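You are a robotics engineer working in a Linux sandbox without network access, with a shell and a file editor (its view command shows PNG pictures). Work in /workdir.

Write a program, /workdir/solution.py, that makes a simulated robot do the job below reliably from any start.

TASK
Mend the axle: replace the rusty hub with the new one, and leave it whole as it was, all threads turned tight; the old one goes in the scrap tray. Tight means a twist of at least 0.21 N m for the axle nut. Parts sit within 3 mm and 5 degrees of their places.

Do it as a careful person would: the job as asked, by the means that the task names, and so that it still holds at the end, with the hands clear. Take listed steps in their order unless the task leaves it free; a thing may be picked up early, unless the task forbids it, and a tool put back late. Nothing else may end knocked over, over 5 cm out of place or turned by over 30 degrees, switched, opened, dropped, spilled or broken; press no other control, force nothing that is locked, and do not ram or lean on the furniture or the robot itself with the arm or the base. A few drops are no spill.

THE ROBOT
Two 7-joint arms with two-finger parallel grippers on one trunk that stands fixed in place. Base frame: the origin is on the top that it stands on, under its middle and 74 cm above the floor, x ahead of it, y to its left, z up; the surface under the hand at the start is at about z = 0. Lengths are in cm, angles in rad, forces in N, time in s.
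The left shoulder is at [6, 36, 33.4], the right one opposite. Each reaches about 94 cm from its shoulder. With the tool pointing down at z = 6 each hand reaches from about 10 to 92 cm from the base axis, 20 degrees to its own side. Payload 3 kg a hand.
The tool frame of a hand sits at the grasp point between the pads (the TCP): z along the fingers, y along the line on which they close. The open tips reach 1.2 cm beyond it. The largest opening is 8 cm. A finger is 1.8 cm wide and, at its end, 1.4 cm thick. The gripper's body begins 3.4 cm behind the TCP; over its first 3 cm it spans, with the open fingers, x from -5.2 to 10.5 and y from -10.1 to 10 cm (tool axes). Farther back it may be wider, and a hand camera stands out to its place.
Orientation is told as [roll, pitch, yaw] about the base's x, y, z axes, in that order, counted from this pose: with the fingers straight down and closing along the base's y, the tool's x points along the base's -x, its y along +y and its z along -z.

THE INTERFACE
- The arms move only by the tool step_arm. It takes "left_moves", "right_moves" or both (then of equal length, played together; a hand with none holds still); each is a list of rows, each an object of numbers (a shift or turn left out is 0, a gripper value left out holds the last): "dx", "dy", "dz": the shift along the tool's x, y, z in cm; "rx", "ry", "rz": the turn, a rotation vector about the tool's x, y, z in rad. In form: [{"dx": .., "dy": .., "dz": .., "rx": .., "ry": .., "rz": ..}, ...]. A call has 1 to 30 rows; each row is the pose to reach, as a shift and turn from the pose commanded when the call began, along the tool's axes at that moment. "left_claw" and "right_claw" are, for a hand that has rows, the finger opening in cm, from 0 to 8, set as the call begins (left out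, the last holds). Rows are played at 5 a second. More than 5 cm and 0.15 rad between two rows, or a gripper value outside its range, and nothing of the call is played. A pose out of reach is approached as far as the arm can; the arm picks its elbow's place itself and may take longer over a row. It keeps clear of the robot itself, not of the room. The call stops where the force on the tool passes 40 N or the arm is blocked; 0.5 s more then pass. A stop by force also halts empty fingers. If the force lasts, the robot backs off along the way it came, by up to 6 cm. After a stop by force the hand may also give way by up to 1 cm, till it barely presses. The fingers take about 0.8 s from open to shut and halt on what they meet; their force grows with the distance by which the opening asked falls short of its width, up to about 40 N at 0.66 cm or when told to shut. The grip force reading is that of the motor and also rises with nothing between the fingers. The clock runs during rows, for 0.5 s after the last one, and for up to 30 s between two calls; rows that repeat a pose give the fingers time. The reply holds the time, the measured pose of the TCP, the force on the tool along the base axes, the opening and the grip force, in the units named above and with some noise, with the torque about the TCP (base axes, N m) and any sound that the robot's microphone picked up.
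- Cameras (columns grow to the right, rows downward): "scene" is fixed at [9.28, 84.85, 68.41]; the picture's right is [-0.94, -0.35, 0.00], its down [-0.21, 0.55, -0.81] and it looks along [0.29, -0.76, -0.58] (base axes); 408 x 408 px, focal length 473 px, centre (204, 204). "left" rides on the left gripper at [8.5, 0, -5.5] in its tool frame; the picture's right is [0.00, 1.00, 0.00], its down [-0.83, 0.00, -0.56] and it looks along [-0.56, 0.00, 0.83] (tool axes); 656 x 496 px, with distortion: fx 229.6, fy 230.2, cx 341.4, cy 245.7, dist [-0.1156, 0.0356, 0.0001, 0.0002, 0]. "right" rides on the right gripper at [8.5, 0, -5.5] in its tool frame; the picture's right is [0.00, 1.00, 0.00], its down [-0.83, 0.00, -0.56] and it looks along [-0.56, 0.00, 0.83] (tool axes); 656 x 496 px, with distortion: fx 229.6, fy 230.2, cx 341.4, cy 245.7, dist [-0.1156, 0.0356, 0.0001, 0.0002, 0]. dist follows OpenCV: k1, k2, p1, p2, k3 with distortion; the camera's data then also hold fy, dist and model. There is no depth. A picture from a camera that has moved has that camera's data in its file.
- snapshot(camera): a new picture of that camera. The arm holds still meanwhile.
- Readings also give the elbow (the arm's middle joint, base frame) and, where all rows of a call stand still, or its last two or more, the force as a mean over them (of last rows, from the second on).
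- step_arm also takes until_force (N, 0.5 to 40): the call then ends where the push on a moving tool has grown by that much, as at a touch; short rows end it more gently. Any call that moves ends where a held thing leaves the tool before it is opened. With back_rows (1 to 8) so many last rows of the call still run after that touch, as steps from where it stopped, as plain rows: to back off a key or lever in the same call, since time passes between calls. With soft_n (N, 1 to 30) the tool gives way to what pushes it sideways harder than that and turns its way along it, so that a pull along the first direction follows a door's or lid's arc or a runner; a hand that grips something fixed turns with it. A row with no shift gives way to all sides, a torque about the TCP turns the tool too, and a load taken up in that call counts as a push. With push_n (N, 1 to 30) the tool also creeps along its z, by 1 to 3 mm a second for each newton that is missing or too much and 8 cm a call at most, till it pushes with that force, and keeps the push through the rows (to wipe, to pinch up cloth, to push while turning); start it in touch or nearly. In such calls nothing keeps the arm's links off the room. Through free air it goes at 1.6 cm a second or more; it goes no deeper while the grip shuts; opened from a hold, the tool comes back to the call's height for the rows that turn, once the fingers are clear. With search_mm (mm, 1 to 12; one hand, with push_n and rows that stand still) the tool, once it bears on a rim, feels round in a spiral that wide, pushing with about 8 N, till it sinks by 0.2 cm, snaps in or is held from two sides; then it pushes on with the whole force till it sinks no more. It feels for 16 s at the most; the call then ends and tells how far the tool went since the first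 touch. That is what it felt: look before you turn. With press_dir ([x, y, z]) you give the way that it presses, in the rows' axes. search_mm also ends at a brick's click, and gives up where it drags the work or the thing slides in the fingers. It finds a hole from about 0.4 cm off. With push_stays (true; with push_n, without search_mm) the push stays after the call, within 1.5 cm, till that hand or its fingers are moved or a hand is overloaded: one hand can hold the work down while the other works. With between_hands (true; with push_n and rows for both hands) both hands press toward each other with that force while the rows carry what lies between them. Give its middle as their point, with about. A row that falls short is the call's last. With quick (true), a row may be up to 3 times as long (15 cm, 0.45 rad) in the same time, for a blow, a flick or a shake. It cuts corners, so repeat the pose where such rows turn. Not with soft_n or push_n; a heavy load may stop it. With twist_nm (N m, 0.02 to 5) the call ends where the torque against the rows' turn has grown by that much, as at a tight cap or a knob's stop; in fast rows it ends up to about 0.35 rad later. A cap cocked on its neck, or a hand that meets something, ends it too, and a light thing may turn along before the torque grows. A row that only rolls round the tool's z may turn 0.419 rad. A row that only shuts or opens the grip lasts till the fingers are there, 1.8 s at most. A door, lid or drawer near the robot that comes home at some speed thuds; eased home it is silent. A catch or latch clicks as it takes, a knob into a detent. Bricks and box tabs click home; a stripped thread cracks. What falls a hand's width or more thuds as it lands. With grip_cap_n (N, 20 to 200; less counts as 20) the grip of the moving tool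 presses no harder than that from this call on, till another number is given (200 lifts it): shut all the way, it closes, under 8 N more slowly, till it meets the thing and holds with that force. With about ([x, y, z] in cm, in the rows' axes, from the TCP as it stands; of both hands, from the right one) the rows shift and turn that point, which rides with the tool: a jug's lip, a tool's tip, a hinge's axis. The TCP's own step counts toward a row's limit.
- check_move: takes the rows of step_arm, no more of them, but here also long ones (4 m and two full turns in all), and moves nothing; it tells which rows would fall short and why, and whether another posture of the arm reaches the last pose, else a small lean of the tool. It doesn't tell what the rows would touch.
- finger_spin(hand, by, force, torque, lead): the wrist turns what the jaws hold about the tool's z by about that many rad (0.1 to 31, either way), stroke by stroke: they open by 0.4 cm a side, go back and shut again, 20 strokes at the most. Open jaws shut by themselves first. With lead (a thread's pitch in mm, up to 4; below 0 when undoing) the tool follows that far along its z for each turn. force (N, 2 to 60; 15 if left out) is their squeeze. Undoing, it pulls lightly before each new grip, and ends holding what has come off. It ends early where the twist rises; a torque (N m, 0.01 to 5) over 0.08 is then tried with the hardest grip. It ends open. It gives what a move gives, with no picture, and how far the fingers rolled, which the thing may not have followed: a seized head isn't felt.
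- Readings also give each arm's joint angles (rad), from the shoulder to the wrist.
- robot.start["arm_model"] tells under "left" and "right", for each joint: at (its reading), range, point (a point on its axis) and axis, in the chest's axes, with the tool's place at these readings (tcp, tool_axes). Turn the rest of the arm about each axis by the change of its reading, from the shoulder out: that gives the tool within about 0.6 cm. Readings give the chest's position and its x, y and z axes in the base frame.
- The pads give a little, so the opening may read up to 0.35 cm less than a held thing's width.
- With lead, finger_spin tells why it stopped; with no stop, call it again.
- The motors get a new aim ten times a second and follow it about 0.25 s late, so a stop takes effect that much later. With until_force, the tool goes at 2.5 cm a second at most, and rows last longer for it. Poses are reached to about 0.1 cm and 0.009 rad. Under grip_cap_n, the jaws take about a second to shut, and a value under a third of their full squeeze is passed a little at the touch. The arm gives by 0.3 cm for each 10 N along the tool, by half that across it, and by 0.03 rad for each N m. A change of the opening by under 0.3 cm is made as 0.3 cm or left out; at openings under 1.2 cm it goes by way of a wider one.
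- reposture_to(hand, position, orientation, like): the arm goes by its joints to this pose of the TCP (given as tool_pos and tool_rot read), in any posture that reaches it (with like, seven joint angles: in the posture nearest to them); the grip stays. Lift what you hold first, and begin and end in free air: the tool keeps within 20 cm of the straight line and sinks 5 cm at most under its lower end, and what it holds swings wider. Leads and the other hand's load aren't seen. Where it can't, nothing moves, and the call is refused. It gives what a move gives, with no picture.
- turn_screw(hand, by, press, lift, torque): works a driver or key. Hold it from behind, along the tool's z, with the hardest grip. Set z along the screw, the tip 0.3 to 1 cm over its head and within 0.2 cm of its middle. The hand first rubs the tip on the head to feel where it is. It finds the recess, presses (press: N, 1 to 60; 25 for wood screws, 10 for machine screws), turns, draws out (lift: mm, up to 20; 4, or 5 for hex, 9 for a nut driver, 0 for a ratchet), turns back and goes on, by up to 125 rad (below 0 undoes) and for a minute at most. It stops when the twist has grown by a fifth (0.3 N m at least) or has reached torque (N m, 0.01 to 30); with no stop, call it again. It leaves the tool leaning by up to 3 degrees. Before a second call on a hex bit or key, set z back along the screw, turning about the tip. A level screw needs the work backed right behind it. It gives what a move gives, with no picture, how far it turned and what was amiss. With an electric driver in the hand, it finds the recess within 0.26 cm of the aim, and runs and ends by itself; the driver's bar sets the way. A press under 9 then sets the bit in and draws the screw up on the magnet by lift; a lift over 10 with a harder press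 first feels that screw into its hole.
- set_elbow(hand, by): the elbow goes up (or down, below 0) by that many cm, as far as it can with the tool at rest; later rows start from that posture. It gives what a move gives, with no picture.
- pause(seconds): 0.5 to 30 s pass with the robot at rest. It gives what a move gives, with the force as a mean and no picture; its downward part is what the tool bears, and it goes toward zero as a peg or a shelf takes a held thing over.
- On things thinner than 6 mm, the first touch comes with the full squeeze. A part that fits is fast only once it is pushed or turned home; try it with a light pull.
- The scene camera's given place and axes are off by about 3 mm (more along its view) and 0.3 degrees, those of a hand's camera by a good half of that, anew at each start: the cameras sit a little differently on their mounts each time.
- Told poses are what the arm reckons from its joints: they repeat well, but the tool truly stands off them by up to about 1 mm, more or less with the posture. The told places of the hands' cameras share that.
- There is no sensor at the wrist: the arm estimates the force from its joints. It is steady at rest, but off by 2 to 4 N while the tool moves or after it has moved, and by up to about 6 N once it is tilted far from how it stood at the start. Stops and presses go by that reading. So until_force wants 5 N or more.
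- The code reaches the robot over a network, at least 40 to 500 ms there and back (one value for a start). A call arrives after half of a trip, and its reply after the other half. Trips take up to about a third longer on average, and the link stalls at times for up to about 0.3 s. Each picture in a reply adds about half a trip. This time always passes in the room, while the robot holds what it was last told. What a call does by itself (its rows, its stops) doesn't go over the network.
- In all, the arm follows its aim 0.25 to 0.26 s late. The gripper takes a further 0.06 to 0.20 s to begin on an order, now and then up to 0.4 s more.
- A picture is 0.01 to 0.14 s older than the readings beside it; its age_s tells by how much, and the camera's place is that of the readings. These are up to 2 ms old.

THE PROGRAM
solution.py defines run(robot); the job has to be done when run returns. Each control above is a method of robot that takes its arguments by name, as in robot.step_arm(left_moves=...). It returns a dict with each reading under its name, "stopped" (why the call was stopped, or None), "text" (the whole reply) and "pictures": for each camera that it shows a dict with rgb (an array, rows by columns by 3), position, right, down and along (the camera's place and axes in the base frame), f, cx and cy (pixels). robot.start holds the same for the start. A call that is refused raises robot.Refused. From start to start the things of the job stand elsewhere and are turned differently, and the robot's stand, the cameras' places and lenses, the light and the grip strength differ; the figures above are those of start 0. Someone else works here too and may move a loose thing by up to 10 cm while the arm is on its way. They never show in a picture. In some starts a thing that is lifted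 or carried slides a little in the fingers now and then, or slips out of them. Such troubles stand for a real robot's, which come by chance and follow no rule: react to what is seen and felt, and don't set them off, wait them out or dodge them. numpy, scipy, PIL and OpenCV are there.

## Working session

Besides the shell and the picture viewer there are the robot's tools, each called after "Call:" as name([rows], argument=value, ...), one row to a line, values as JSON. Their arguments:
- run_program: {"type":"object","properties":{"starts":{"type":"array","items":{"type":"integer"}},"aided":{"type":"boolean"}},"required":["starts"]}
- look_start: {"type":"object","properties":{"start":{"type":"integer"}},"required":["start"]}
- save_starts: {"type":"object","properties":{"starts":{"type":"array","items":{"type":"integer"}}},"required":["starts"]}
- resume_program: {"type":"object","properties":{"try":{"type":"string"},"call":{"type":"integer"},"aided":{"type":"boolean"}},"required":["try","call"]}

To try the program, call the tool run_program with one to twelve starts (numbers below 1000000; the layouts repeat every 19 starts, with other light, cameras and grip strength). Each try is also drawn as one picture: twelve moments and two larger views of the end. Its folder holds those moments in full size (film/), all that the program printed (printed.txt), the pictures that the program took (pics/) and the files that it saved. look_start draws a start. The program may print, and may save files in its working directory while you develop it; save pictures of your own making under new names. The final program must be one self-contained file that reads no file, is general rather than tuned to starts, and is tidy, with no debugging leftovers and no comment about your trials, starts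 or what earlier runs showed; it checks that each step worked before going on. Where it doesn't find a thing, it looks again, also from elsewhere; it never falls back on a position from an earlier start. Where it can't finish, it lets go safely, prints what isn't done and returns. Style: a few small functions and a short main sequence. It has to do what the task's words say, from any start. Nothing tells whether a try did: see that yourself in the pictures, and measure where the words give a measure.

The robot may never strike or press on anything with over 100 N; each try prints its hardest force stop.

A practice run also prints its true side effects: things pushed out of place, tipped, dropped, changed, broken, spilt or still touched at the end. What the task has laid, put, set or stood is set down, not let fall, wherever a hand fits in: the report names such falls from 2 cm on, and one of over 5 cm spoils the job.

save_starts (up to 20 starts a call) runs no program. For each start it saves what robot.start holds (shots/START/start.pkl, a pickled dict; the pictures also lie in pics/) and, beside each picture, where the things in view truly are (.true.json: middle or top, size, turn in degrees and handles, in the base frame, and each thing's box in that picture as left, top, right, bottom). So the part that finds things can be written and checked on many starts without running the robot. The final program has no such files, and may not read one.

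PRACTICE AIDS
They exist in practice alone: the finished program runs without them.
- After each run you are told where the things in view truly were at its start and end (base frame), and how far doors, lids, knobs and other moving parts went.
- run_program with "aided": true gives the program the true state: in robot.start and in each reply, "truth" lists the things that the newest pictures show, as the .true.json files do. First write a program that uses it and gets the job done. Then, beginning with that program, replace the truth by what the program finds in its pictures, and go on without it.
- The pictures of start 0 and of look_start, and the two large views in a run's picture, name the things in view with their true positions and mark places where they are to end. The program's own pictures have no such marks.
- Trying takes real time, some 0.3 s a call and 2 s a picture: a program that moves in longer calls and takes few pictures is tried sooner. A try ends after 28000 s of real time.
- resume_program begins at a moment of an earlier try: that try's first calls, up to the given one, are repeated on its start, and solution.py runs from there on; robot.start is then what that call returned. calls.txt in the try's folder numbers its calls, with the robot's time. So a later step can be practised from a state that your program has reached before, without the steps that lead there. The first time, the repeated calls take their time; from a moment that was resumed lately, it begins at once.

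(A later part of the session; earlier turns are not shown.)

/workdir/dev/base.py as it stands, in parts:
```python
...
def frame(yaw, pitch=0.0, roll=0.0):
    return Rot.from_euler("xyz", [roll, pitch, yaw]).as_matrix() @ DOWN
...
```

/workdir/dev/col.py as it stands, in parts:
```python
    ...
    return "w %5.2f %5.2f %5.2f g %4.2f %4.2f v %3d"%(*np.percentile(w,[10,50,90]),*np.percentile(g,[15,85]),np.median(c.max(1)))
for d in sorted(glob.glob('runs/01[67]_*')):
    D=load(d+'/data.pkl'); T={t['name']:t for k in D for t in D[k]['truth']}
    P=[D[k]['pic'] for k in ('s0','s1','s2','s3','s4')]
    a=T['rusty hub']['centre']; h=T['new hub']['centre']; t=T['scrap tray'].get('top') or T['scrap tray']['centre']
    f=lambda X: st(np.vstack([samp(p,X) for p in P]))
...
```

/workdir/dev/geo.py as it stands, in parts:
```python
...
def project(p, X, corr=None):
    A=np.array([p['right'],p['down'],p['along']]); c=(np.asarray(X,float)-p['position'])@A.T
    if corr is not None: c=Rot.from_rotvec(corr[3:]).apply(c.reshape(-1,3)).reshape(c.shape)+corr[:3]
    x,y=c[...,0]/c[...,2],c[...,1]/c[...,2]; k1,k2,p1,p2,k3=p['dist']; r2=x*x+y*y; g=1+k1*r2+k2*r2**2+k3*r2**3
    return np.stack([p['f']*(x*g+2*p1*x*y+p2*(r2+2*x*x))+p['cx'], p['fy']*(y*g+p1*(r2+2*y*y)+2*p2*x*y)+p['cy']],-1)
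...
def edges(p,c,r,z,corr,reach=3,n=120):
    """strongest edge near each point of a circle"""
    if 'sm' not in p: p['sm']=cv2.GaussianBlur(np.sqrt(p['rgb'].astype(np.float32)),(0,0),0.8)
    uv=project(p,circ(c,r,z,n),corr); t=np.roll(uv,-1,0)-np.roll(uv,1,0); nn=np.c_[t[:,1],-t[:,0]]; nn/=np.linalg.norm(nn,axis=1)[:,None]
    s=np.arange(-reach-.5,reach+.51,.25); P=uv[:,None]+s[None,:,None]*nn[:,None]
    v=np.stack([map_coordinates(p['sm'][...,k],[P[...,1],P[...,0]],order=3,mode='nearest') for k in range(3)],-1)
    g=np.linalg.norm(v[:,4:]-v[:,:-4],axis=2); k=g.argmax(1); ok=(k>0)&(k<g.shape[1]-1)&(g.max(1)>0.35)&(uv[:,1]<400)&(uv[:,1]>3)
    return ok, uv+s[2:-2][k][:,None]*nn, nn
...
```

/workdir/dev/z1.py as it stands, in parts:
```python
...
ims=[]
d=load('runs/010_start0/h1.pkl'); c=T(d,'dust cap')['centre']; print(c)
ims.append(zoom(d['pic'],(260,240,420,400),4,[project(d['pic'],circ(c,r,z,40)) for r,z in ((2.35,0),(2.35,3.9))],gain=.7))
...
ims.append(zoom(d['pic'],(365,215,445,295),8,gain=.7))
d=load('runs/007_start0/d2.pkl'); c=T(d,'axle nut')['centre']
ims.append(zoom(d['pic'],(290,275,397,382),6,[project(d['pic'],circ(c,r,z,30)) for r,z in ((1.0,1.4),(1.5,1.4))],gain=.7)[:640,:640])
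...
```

View /workdir/v/m.png

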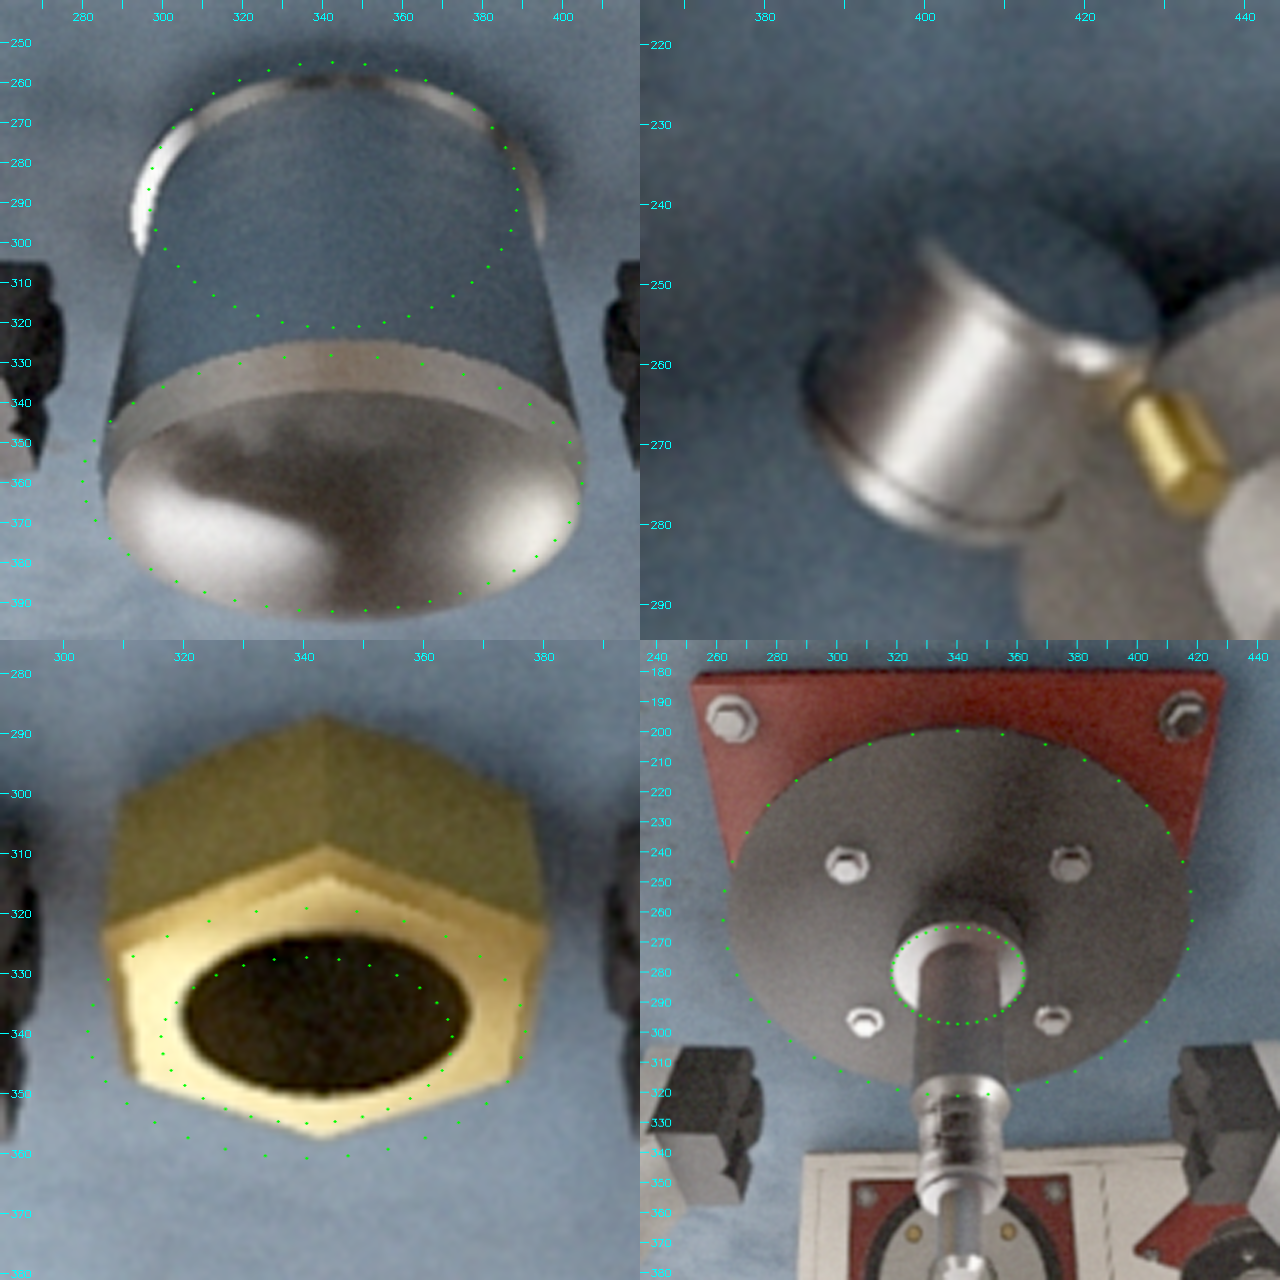

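```bash
cd /workdir; mkdir -p src; cat > src/a_see.py <<'E'
"""Mend the axle: strip it, scrap the rusty hub and build it up again on the new one.

The left arm does the work and its camera the looking. Lengths are in cm, angles in rad.
A pose is a 4 x 4 matrix; a part's own frame has its origin in the middle of its underside.
"""
from collections import namedtuple

import cv2
import numpy as np
from scipy import ndimage
from scipy.optimize import least_squares
from scipy.spatial import cKDTree
from scipy.spatial.transform import Rotation

UP = np.array([0.0, 0.0, 1.0])


class Setback(Exception):
    """A step did not work."""


# ---------------------------------------------------------------- poses

def pose(position=(0, 0, 0), turn=(0, 0, 0)):
    """The pose with this position and rotation vector."""
    matrix = np.eye(4)
    matrix[:3, :3] = Rotation.from_rotvec(turn).as_matrix()
    matrix[:3, 3] = position
    return matrix


def tool_pose(position, yaw, lean=0.0, roll=0.0):
    """A pose of the hand; a lean raises the camera's side."""
    matrix = pose(position)
    matrix[:3, :3] = Rotation.from_euler("xyz", [roll, lean, yaw]).as_matrix() * [-1, 1, -1]
    return matrix


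def shifted(matrix, shift):
    return pose(shift) @ matrix


def nudged(matrix, change):
    """The pose shifted by change[:3] and turned about its own origin by change[3:]."""
    return pose(matrix[:3, 3] + change[:3], change[3:]) @ shifted(matrix, -matrix[:3, 3])


def difference(start, end):
    """The change that nudges one pose into the other."""
    turn = Rotation.from_matrix(end[:3, :3] @ start[:3, :3].T).as_rotvec()
    return np.r_[end[:3, 3] - start[:3, 3], turn]


def moved(matrix, points):
    return np.asarray(points) @ matrix[:3, :3].T + matrix[:3, 3]


def heading(vector):
    return np.arctan2(vector[1], vector[0])


def wrapped(angle, period=2 * np.pi):
    return (angle + period / 2) % period - period / 2


def grid(*axes):
    return np.stack(np.meshgrid(*axes, indexing="ij"), -1).reshape(-1, len(axes))


def ring(radius, z, angles, sides=0):
    """Points on a circle, or on a polygon with a flat that far out along x."""
    if sides:
        radius = radius / np.cos(wrapped(angles, 2 * np.pi / sides))
    return np.c_[radius * np.cos(angles), radius * np.sin(angles), np.full(len(angles), z)]


def around(count):
    return (np.arange(count) + 0.5) * 2 * np.pi / count


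# ---------------------------------------------------------------- the things

Solid = namedtuple("Solid", "radius low high sides", defaults=[0])
Rim = namedtuple("Rim", "radius z sides", defaults=[0])
Shape = namedtuple("Shape", "solids rims colour skin")

HUB_SOLIDS = [Solid(2.6, 0, 5.2), Solid(6.1, 1.8, 2.6)]
HUB_RIMS = [Rim(6.1, 2.6), Rim(2.6, 5.2), Rim(2.22, 5.2), Rim(1.85, 5.2), Rim(1.25, 5.2)]
SHAPES = {
    "axle": Shape([Solid(7.5, 0, 1.0, 4), Solid(7.4, 4.2, 4.9), Solid(2.0, 0, 6.2), Solid(1.2, 0, 10.6),
                   Solid(1.0, 0, 13.3), Solid(0.42, 0, 15.2)],
                  [Rim(7.5, 1.0, 4), Rim(7.4, 4.9), Rim(2.0, 6.2)], "rust", Rim(8.5, 1.0)),
    "rusty hub": Shape(HUB_SOLIDS, HUB_RIMS, "rust", Rim(4.2, 2.6)),
    "new hub": Shape(HUB_SOLIDS, HUB_RIMS, "grey", Rim(4.0, 2.6)),
    "spacer": Shape([Solid(1.8, 0, 0.9)], [Rim(1.8, 0), Rim(1.8, 0.9), Rim(1.06, 0.9)], "grey", Rim(1.4, 0.45)),
    "nut": Shape([Solid(1.5, 0, 1.3, 6)], [Rim(1.5, 0.1, 6), Rim(1.5, 1.3, 6), Rim(1.03, 1.4)], "yellow", Rim(1.25, 0.7)),
    "cap": Shape([Solid(2.35, 0, 3.9), Solid(2.15, 0, 4.4)], [Rim(2.55, 0.3), Rim(2.35, 3.9), Rim(2.15, 4.4)], "grey", Rim(1.2, 3.0)),
    "tray": Shape([Solid(9.5, 0, 0.4, 4)], [Rim(9.5, 3.5, 4)], "yellow", Rim(5.5, 0.4)),
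}


def distance_to(things, points):
    """How far each point lies outside the nearest of these things (below 0: inside)."""
    nearest = np.full(points.shape[:-1], np.inf)
    for name, place in things.items():
        x, y, z = np.moveaxis(moved(np.linalg.inv(place), points), -1, 0)
        for solid in SHAPES[name].solids:
            out = np.hypot(x, y)
            if solid.sides:
                out = out * np.cos(wrapped(np.arctan2(y, x), 2 * np.pi / solid.sides))
            out, over = out - solid.radius, np.maximum(solid.low - z, z - solid.high)
            gap = np.where((out > 0) & (over > 0), np.hypot(out, over), np.maximum(out, over))
            nearest = np.minimum(nearest, gap)
    return nearest


def outline(name, things, eye, spacing):
    """Pairs of close points along those edges of a thing that the eye sees, in the thing's frame."""
    shape, place, pairs = SHAPES[name], things[name], []
    for rim in shape.rims:
        angles = around(12 * int(np.clip(rim.radius / spacing / 2, 1, 6)))
        pairs.append(np.stack([ring(rim.radius, rim.z, angles + d, rim.sides) for d in (0, 0.01)], 1))
    wall, seen_from = shape.solids[0], moved(np.linalg.inv(place), eye)
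    if name == "cap" and np.hypot(*seen_from[:2]) > 2 * wall.radius:
        flanks = heading(seen_from) + np.array([-1, 1]) * np.arccos(wall.radius / np.hypot(*seen_from[:2]))
        for z in np.arange(wall.low + 0.8, wall.high, spacing):
            pairs.append(np.stack([ring(wall.radius, z + d, flanks) for d in (0, 0.02)], 1))
    pairs = np.concatenate(pairs)
    points = moved(place, pairs[:, 0])
    towards = (eye - points) / np.linalg.norm(eye - points, axis=1, keepdims=True)
    sight = points[:, None] + towards[:, None] * np.geomspace(0.2, 12, 20)[:, None]
    return pairs[(distance_to(things, sight) > -0.04).all(1)]


# ---------------------------------------------------------------- pictures

class View:
    """A picture of the hand's camera, with its colours and edges."""

    def __init__(self, picture, opening, mount, white):
        self.picture, self.opening, self.mount = picture, opening, mount
        self.eye = np.array(picture["position"])
        self.axes = np.array([picture["right"], picture["down"], picture["along"]])
        rgb = picture["rgb"].astype(np.float32) / np.float32(white)
        red, green, blue = cv2.split(cv2.GaussianBlur(rgb, (0, 0), 1.0) + 4)
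        warmth = (red - blue) / (red + blue)
        table = (warmth < -0.08) & (warmth > -0.45) & (blue > green) & (green > 1.08 * red)
        self.layers = {"table": table, "grey": ~table & (abs(warmth) < 0.22),
                       "rust": (warmth > 0.22) & (green < 0.72 * red),
                       "yellow": (warmth > 0.22) & (green >= 0.72 * red)}
        self.tone = cv2.GaussianBlur(np.sqrt(rgb), (0, 0), 0.8)
        du, dv = (cv2.Scharr(self.tone, -1, *order, scale=1 / 32) for order in ((1, 0), (0, 1)))
        uu, vv, uv = (cv2.GaussianBlur(p.sum(2), (0, 0), 1.0) for p in (du * du, dv * dv, du * dv))
        self.slant = ((uu - vv + 2j * uv) / (uu + vv + 0.15)).astype(np.complex64)

    def project(self, points, mount=None):
        """The pixels of these points, and whether they are in the picture and clear of the hand."""
        mount = self.mount if mount is None else mount
        x, y, depth = np.moveaxis(moved(pose(mount[:3], mount[3:]), (points - self.eye) @ self.axes.T), -1, 0)
        x, y = x / np.maximum(depth, 0.1), y / np.maximum(depth, 0.1)
        lens, square = self.picture, x * x + y * y
        k1, k2, p1, p2, k3 = lens["dist"]
        gain = 1 + square * (k1 + square * (k2 + square * k3))
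        u = lens["f"] * (x * gain + 2 * p1 * x * y + p2 * (square + 2 * x * x)) + lens["cx"]
        v = lens["fy"] * (y * gain + 2 * p2 * x * y + p1 * (square + 2 * y * y)) + lens["cy"]
        rows, columns = self.slant.shape
        hand = (y > 0.68) | ((y > 0.22) & (abs(x) > (self.opening / 2 - 0.2) / 10.8))
        shown = (depth > 1) & (square < 4) & (u > 2) & (u < columns - 3) & (v > 2) & (v < rows - 3) & ~hand
        return u + 1j * v, shown

    def read(self, layer, points):
        """A layer's values at these points, and where they are known."""
        pixels, shown = self.project(points)
        pixels = np.where(shown, pixels + 0.5 + 0.5j, 0)
        return layer[pixels.imag.astype(int), pixels.real.astype(int)] * shown, shown

    def edge_match(self, pairs):
        """Near 1 where the picture has an edge along a pair of points, around 0 elsewhere."""
        along = np.diff(self.project(pairs)[0])[..., 0]
        slant, shown = self.read(self.slant, pairs[..., 0, :])
        return -(slant * np.exp(-2j * np.angle(along))).real, shown

    def edges_near(self, pairs, reach):
        """The strongest edge across each pair: which pairs have one, its pixel and its normal."""
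        pixels, shown = self.project(pairs)
        normals = 1j * np.exp(1j * np.angle(pixels[:, 1] - pixels[:, 0]))
        steps = np.arange(-reach - 0.5, reach + 0.6, 0.25)
        line = pixels[:, :1] + normals[:, None] * steps
        tones = np.stack([ndimage.map_coordinates(channel, [line.imag, line.real], order=1, mode="nearest")
                          for channel in cv2.split(self.tone)], -1)
        rise = ndimage.gaussian_filter1d(np.linalg.norm(tones[:, 4:] - tones[:, :-4], axis=2), 1.5, mode="nearest")
        best = rise.argmax(1)
        found = shown[:, 0] & (best > 0) & (best < rise.shape[1] - 1) & (rise.max(1) > 0.3)
        return found, (pixels[:, 0] + normals * steps[2:-2][best])[found], normals[found]


def share(readings):
    """The mean of what several views read, along the last axis; what is mostly unseen counts less."""
    total = sum(values.sum(-1) for values, _ in readings)
    count = sum(shown.sum(-1) for _, shown in readings)
    return total / np.maximum(count, 0.6 * readings[0][1].shape[-1] * min(len(readings), 2))


def colour_share(name, place, views, shifts=np.zeros(3)):
    """How much of a thing at this place, or shifted from it, shows the thing's colour."""
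    shape = SHAPES[name]
    skin = moved(place, ring(shape.skin.radius, shape.skin.z, around(8))) + shifts[..., None, :]
    return share([view.read(view.layers[shape.colour], skin) for view in views])


def edge_share(name, things, views, shifts=np.zeros(3)):
    """How well the pictures show the outline of a thing at its place, or shifted from it."""
    outlines = [moved(things[name], outline(name, things, view.eye, 0.5)) for view in views]
    readings = [view.edge_match(pairs + shifts[..., None, None, :]) for view, pairs in zip(views, outlines)]
    count = sum(shown.sum(-1) for _, shown in readings)
    return sum(values.sum(-1) for values, _ in readings) / np.maximum(count, 20)


def fit(names, things, views, spread, mount_spread=None):
    """Move the named things as one till their edges lie on those in the pictures.

    spread says how far each of the six pose values is likely to be off. With mount_spread the
    camera's mount is corrected as well. Returns the new places.
    """
    first, mount = things[names[0]], views[0].mount
    scales = np.r_[spread, mount_spread or []]
    relative = {name: np.linalg.inv(first) @ things[name] for name in names}
    start, values = mount.copy(), np.zeros(len(scales))

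    def state(values):
        change = values * scales
        return nudged(first, change[:6]), start + change[6:] if mount_spread else start

    def misfit(values):
        place, mounted = state(values)
        gaps = [((view.project(moved(place, points), mounted)[0] - pixels) / normals).real
                for view, points, pixels, normals in sightings]
        gaps = np.concatenate(gaps)
        return np.r_[np.sign(gaps) * np.sqrt(np.log1p((gaps / 0.5) ** 2)) * 0.5, values]

    places = {name: things[name] for name in names}
    for reach in (4, 2.5, 1.5, 1.5):
        sightings = []
        for view in views:
            pairs = np.concatenate([moved(relative[name], outline(name, things | places, view.eye, 0.2))
                                    for name in names])
            found, pixels, normals = view.edges_near(moved(places[names[0]], pairs), reach)
            sightings.append((view, pairs[found, 0], pixels, normals))
        values = least_squares(misfit, values, max_nfev=12).x
        place, mount[:] = state(values)
        places = {name: place @ relative[name] for name in names}
    return places
E
cat > dev/t1.py <<'E'
import sys,pickle,glob,time; sys.path.insert(0,'src')
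from a_see import *
np.set_printoptions(precision=3,suppress=True,linewidth=200)
def load(f): return pickle.load(open(f,'rb'))
def white_of(p): w=np.median(p['rgb'][450:,150:500].reshape(-1,3),0); return w/w[1]
def draw(view,things,names,box=None,sc=3,gain=.75):
    im=view.picture['rgb'][...,::-1]; 
    pts=[]
    for n in names:
        px,sh=view.project(moved(things[n],outline(n,things,view.eye,.25))[:,0]); pts.append(px[sh])
    px=np.concatenate(pts)
    if box is None:
        c=px.mean() if len(px) else 340+240j; h=320//sc//1; box=(int(c.real)-h,int(c.imag)-h,2*h)
    x0,y0,w=box; M=np.float32([[sc,0,-(x0-.5)*sc-.5],[0,sc,-(y0-.5)*sc-.5]])
    im=cv2.warpAffine((255*(im/255.)**gain).astype(np.uint8),M,(w*sc,w*sc),flags=cv2.INTER_CUBIC)
    for p in px: cv2.circle(im,(int((M[0]@[p.real,p.imag,1])*16),int((M[1]@[p.real,p.imag,1])*16)),16,(0,255,0),-1,cv2.LINE_AA,4)
    return cv2.resize(im,(640,640))
def sheet(ims,cols,f='v/m.png',sc=1):
    ims=list(ims)
    while len(ims)%cols: ims.append(np.zeros_like(ims[0]))
    im=np.vstack([np.hstack(ims[i:i+cols]) for i in range(0,len(ims),cols)]); cv2.imwrite(f,cv2.resize(im,None,fx=sc,fy=sc,interpolation=cv2.INTER_AREA))
def truthpose(t):
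    return pose(np.array(t['centre'])-[0,0,t['size'][2]/2],[0,0,np.radians(t['yaw'])])
def fit_rims(groups):
    """groups: list of (views, things, names); refine the rim sizes"""
    names=sorted({n for g in groups for n in g[2]})
    for n in names:
        sh=SHAPES[n]; new=[]
        for i,rim in enumerate(sh.rims):
            r=rim
            for reach in (4,2,1.5):
                obs=[]
                SHAPES[n]=sh._replace(rims=[r])
                for views,things,ns in groups:
                    if n not in ns: continue
                    for v in views:
                        pr=outline(n,things,v.eye,.1); pr=pr[abs(pr[:,0,2]-r.z)+abs(pr[:,1,2]-r.z)<1e-6]
                        if not len(pr): continue
                        f,px,nn=v.edges_near(moved(things[n],pr),reach); obs.append((v,things[n],pr[f,0],px,nn))
                def res(x): return np.concatenate([((v.project(moved(T,P*[x[0]/r.radius,x[0]/r.radius,0]+[0,0,x[1]]))[0]-px)/nn).real for v,T,P,px,nn in obs])
                s=least_squares(res,[r.radius,r.z],loss='cauchy',f_scale=.4); r=Rim(*s.x,r.sides)
            print(n,tuple(rim),'->',np.round(s.x,3),len(s.fun),np.median(abs(s.fun)).round(2))
        SHAPES[n]=sh
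if __name__=='__main__':
  groups=[]
  for d in sorted(glob.glob('runs/01[67]_*')):
    D=load(d+'/data.pkl'); T={t['name']:t for k in D for t in D[k]['truth']}
    mount=np.zeros(6); W=np.median([white_of(D[k]['pic']) for k in ('s0','s1','s2','s3','s4')],0)
    t0=time.process_time()
    V=[View(D[f'c{i}']['pic'],8,mount,W) for i in range(5)]
    A=shifted(truthpose(T['rusty hub']),[0,0,-6.2]); things={'axle':A,'rusty hub':shifted(A,[0,0,6.2]),'cap':shifted(A,[0,0,11.5])}
    P=fit(list(things),things,V,[.5,.5,.07,.002,.002,.1],[.17]*3+[.003]*3)
    print(d[-7:],W,difference(A,P['axle']),mount,round(time.process_time()-t0,1))
    groups.append((V,P,list(P)))
  fit_rims(groups)
  V,P,N=groups[2]; sheet([draw(v,P,N) for v in V[:3]],3)
E
python3 dev/t1.py
```

```text
start37 [1.052 1.    0.944] [-0.02   0.042  0.02  -0.001  0.    -0.002] [-0.031 -0.123 -0.013  0.003  0.001  0.002] 1.3
_start1 [1.061 1.    0.939] [ 0.041  0.036 -0.075 -0.     0.001  0.003] [-0.14  -0.076 -0.23  -0.002 -0.     0.001] 1.4
start10 [1.038 1.    0.957] [-0.058  0.055 -0.094 -0.     0.001 -0.003] [-0.052  0.049 -0.097  0.002 -0.002  0.001] 1.3
start14 [1.052 1.    0.956] [ 0.074 -0.007 -0.044 -0.     0.    -0.001] [-0.036 -0.061 -0.269  0.002 -0.001  0.   ] 1.3
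start15 [1.042 1.    0.947] [-0.044 -0.006 -0.036 -0.     0.001  0.001] [ 0.05  -0.13  -0.439  0.004 -0.002  0.001] 1.3
start17 [1.112 1.    0.937] [-0.055 -0.064 -0.057 -0.001  0.001 -0.001] [-0.027  0.091  0.035  0.    -0.002  0.001] 1.3
_start3 [1.08 1.   0.93] [-0.036  0.128 -0.018  0.001  0.001  0.001] [-0.063 -0.184  0.379  0.002 -0.002  0.   ] 1.3
start31 [1.052 1.    0.969] [-0.045  0.046 -0.035  0.001  0.001  0.001] [ 0.156 -0.088 -0.012  0.004 -0.003 -0.002] 1.2
_start5 [1.02  1.    0.975] [ 0.02  -0.133 -0.039 -0.001  0.     0.003] [ 0.135 -0.109  0.291  0.001 -0.001  0.001] 1.2
_start8 [1.061 1.    0.943] [-0.038  0.083 -0.103  0.     0.002 -0.006] [-0.131  0.275  0.177  0.001  0.001 -0.006] 1.5
_start9 [1.022 1.    0.964] [ 0.009  0.107 -0.056 -0.     0.001  0.   ] [ 0.076 -0.119  0.111 -0.001 -0.003  0.002] 1.3
axle (7.5, 1.0, 4) -> [7.52  0.811] 1038 0.25
axle (7.4, 4.9, 0) -> [7.385 4.947] 2053 0.25Traceback (most recent call last):
  File "/workdir/dev/t1.py", line 55, in <module>
    fit_rims(groups)
    ~~~~~~~~^^^^^^^^
  File "/workdir/dev/t1.py", line 41, in fit_rims
    s=least_squares(res,[r.radius,r.z],loss='cauchy',f_scale=.4); r=Rim(*s.x,r.sides)
    return func(*args, **kwargs)
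    vector_fun = VectorFunction(
        fun_wrapped,
    ...<6 lines>...
        workers=workers
    )
    self._update_fun()
    ~~~~~~~~~~~~~~~~^^
    self.f = self.fun_wrapped(xp_copy(self.x))
             ~~~~~~~~~~~~~~~~^^^^^^^^^^^^^^^^^
    return np.atleast_1d(self.fun(x))
                         ~~~~~~~~^^^
    return self.f(x, *self.args, **self.kwargs)
           ~~~~~~^^^^^^^^^^^^^^^^^^^^^^^^^^^^^^
  File "/workdir/dev/t1.py", line 40, in res
    def res(x): return np.concatenate([((v.project(moved(T,P*[x[0]/r.radius,x[0]/r.radius,0]+[0,0,x[1]]))[0]-px)/nn).real for v,T,P,px,nn in obs])
                       ~~~~~~~~~~~~~~^^^^^^^^^^^^^^^^^^^^^^^^^^^^^^^^^^^^^^^^^^^^^^^^^^^^^^^^^^^^^^^^^^^^^^^^^^^^^^^^^^^^^^^^^^^^^^^^^^^^^^^^^^^^^
ValueError: need at least one array to concatenate
```

View /workdir/v/m.png

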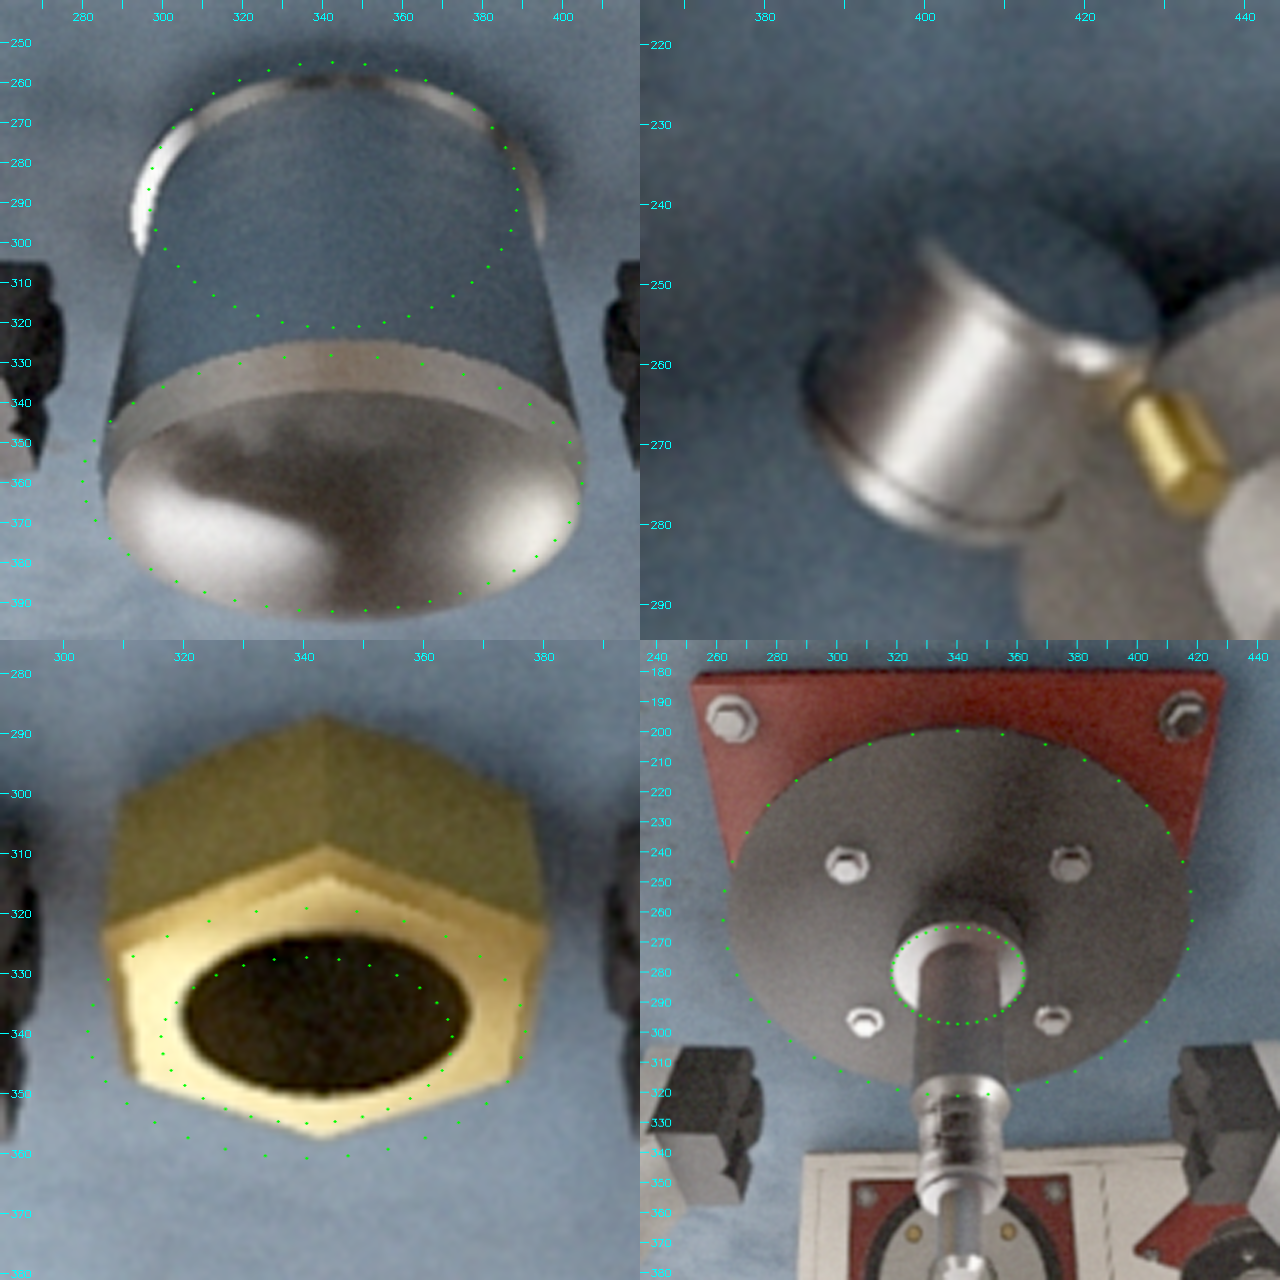

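```bash
cd /workdir; python3 - <<'E'
s=open('dev/t1.py').read()
s=s.replace("                def res(x): return np.concatenate([((v.project(moved(T,P*","                if not obs or not sum(len(o[2]) for o in obs): s=None; break\n                def res(x): return np.concatenate([((v.project(moved(T,P*")
s=s.replace("            print(n,tuple(rim)","            if s: print(n,tuple(rim)")
open('dev/t1.py','w').write(s)
E
sed -i 's/Solid(7.5, 0, 1.0, 4)/Solid(7.5, 0, 0.8, 4)/; s/Rim(7.5, 1.0, 4)/Rim(7.5, 0.8, 4)/' src/a_see.py; python3 dev/t1.py | tail -9
cat > dev/t2.py <<'E'
import sys; sys.path.insert(0,'dev')
from t1 import *
NM={'dust cap':'cap','axle nut':'nut','thrust spacer':'spacer','rusty hub':'rusty hub','new hub':'new hub'}
mount=np.zeros(6); W=np.array([1.04,1,.96])
def get(f,op=8):
    d=load('runs/'+f+'.pkl'); return View(d['pic'],op,mount,W),{NM[t['name']]:truthpose(t) for t in d['truth'] if t['name'] in NM}
A=pose([35,14,0]); base={'axle':A,'rusty hub':shifted(A,[0,0,6.2])}
V=[get(f)[0] for f in ('007_start0/d9','011_start0/i0.35','011_start0/i0.52','011_start0/j0.52','007_start0/e0')]
P=fit(list(base),base,V,[.05,.05,.05,.002,.002,.1],[.17]*3+[.003]*3); print(difference(A,P['axle']),mount)
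groups=[(V,P,list(P))]; ims=[]
for n,fs in (('cap',['010_start0/h0','010_start0/h1']),('nut',['007_start0/d2','007_start0/d3']),('spacer',['007_start0/d7','007_start0/d8']),('new hub',['007_start0/e7','007_start0/e8','008_start0/f0'])):
    G=[get(f,5.2 if 'f0' in f else 8) for f in fs]; V=[g[0] for g in G]; th={n:G[0][1][n]}
    P=fit([n],th,V,[.3,.3,.03,.002,.002,.1]); print(n,difference(th[n],P[n]),edge_share(n,P,V),colour_share(n,P[n],V)); groups.append((V,P,[n])); ims+=[draw(v,P,[n],sc=4) for v in V[:2]]
fit_rims(groups); sheet(ims,4,sc=.75)
E
python3 dev/t2.py
```

```text
_start8 [1.061 1.    0.943] [-0.036  0.083 -0.092  0.001  0.001 -0.006] [-0.128  0.269  0.179  0.001  0.001 -0.006] 0.8
_start9 [1.022 1.    0.964] [ 0.009  0.11  -0.043  0.     0.002  0.001] [ 0.076 -0.126  0.113 -0.001 -0.003  0.002] 0.8
axle (7.5, 0.8, 4) -> [7.522 0.795] 1041 0.24
axle (7.4, 4.9, 0) -> [7.385 4.943] 2053 0.25
cap (2.55, 0.3, 0) -> [2.578 0.643] 1928 0.24
cap (2.35, 3.9, 0) -> [2.35  3.906] 2093 0.26
cap (2.15, 4.4, 0) -> [2.21  4.255] 3579 0.25
rusty hub (6.1, 2.6, 0) -> [6.119 2.557] 3054 0.25
rusty hub (2.6, 5.2, 0) -> [2.578 5.943] 1924 0.23
[ 0.021  0.015  0.007  0.001 -0.     0.004] [ 0.141 -0.045  0.2    0.003 -0.006 -0.   ]
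cap [-0.034  0.012  0.021 -0.     0.     0.049] 0.6081288103736515 0.9375
nut [-0.037  0.03   0.     0.     0.     0.001] 0.9144762896101911 0.9375
spacer [-0.035  0.024 -0.034  0.    -0.     0.052] 0.815860434906073 1.0
new hub [-0.037  0.01   0.013  0.    -0.     0.021] 0.8289067486266981 1.0
axle (7.5, 0.8, 4) -> [7.527 0.872] 82 0.22
axle (7.4, 4.9, 0) -> [7.381 4.915] 166 0.24
cap (2.55, 0.3, 0) -> [2.546 0.625] 58 0.25
cap (2.35, 3.9, 0) -> [2.345 3.917] 64 0.23
cap (2.15, 4.4, 0) -> [2.192 4.273] 96 0.24
new hub (6.1, 2.6, 0) -> [6.085 2.62 ] 159 0.24
new hub (2.6, 5.2, 0) -> [2.602 5.195] 158 0.26
new hub (2.22, 5.2, 0) -> [2.217 5.209] 185 0.28
new hub (1.85, 5.2, 0) -> [1.857 5.231] 182 0.23
new hub (1.25, 5.2, 0) -> [1.252 5.137] 184 0.27
nut (1.5, 0.1, 6) -> [1.479 0.067] 51 0.33
nut (1.5, 1.3, 6) -> [1.502 1.302] 133 0.22
nut (1.03, 1.4, 0) -> [0.993 1.405] 96 0.23
rusty hub (6.1, 2.6, 0) -> [6.096 2.579] 270 0.24
rusty hub (2.6, 5.2, 0) -> [2.598 5.2  ] 278 0.24
rusty hub (2.22, 5.2, 0) -> [2.237 5.207] 315 0.24
rusty hub (1.85, 5.2, 0) -> [1.849 5.206] 294 0.25
rusty hub (1.25, 5.2, 0) -> [1.339 5.189] 210 0.24
spacer (1.8, 0, 0) -> [ 1.758 -0.012] 61 0.22
spacer (1.8, 0.9, 0) -> [1.796 0.886] 137 0.24
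spacer (1.06, 0.9, 0) -> [1.075 0.881] 104 0.24
```

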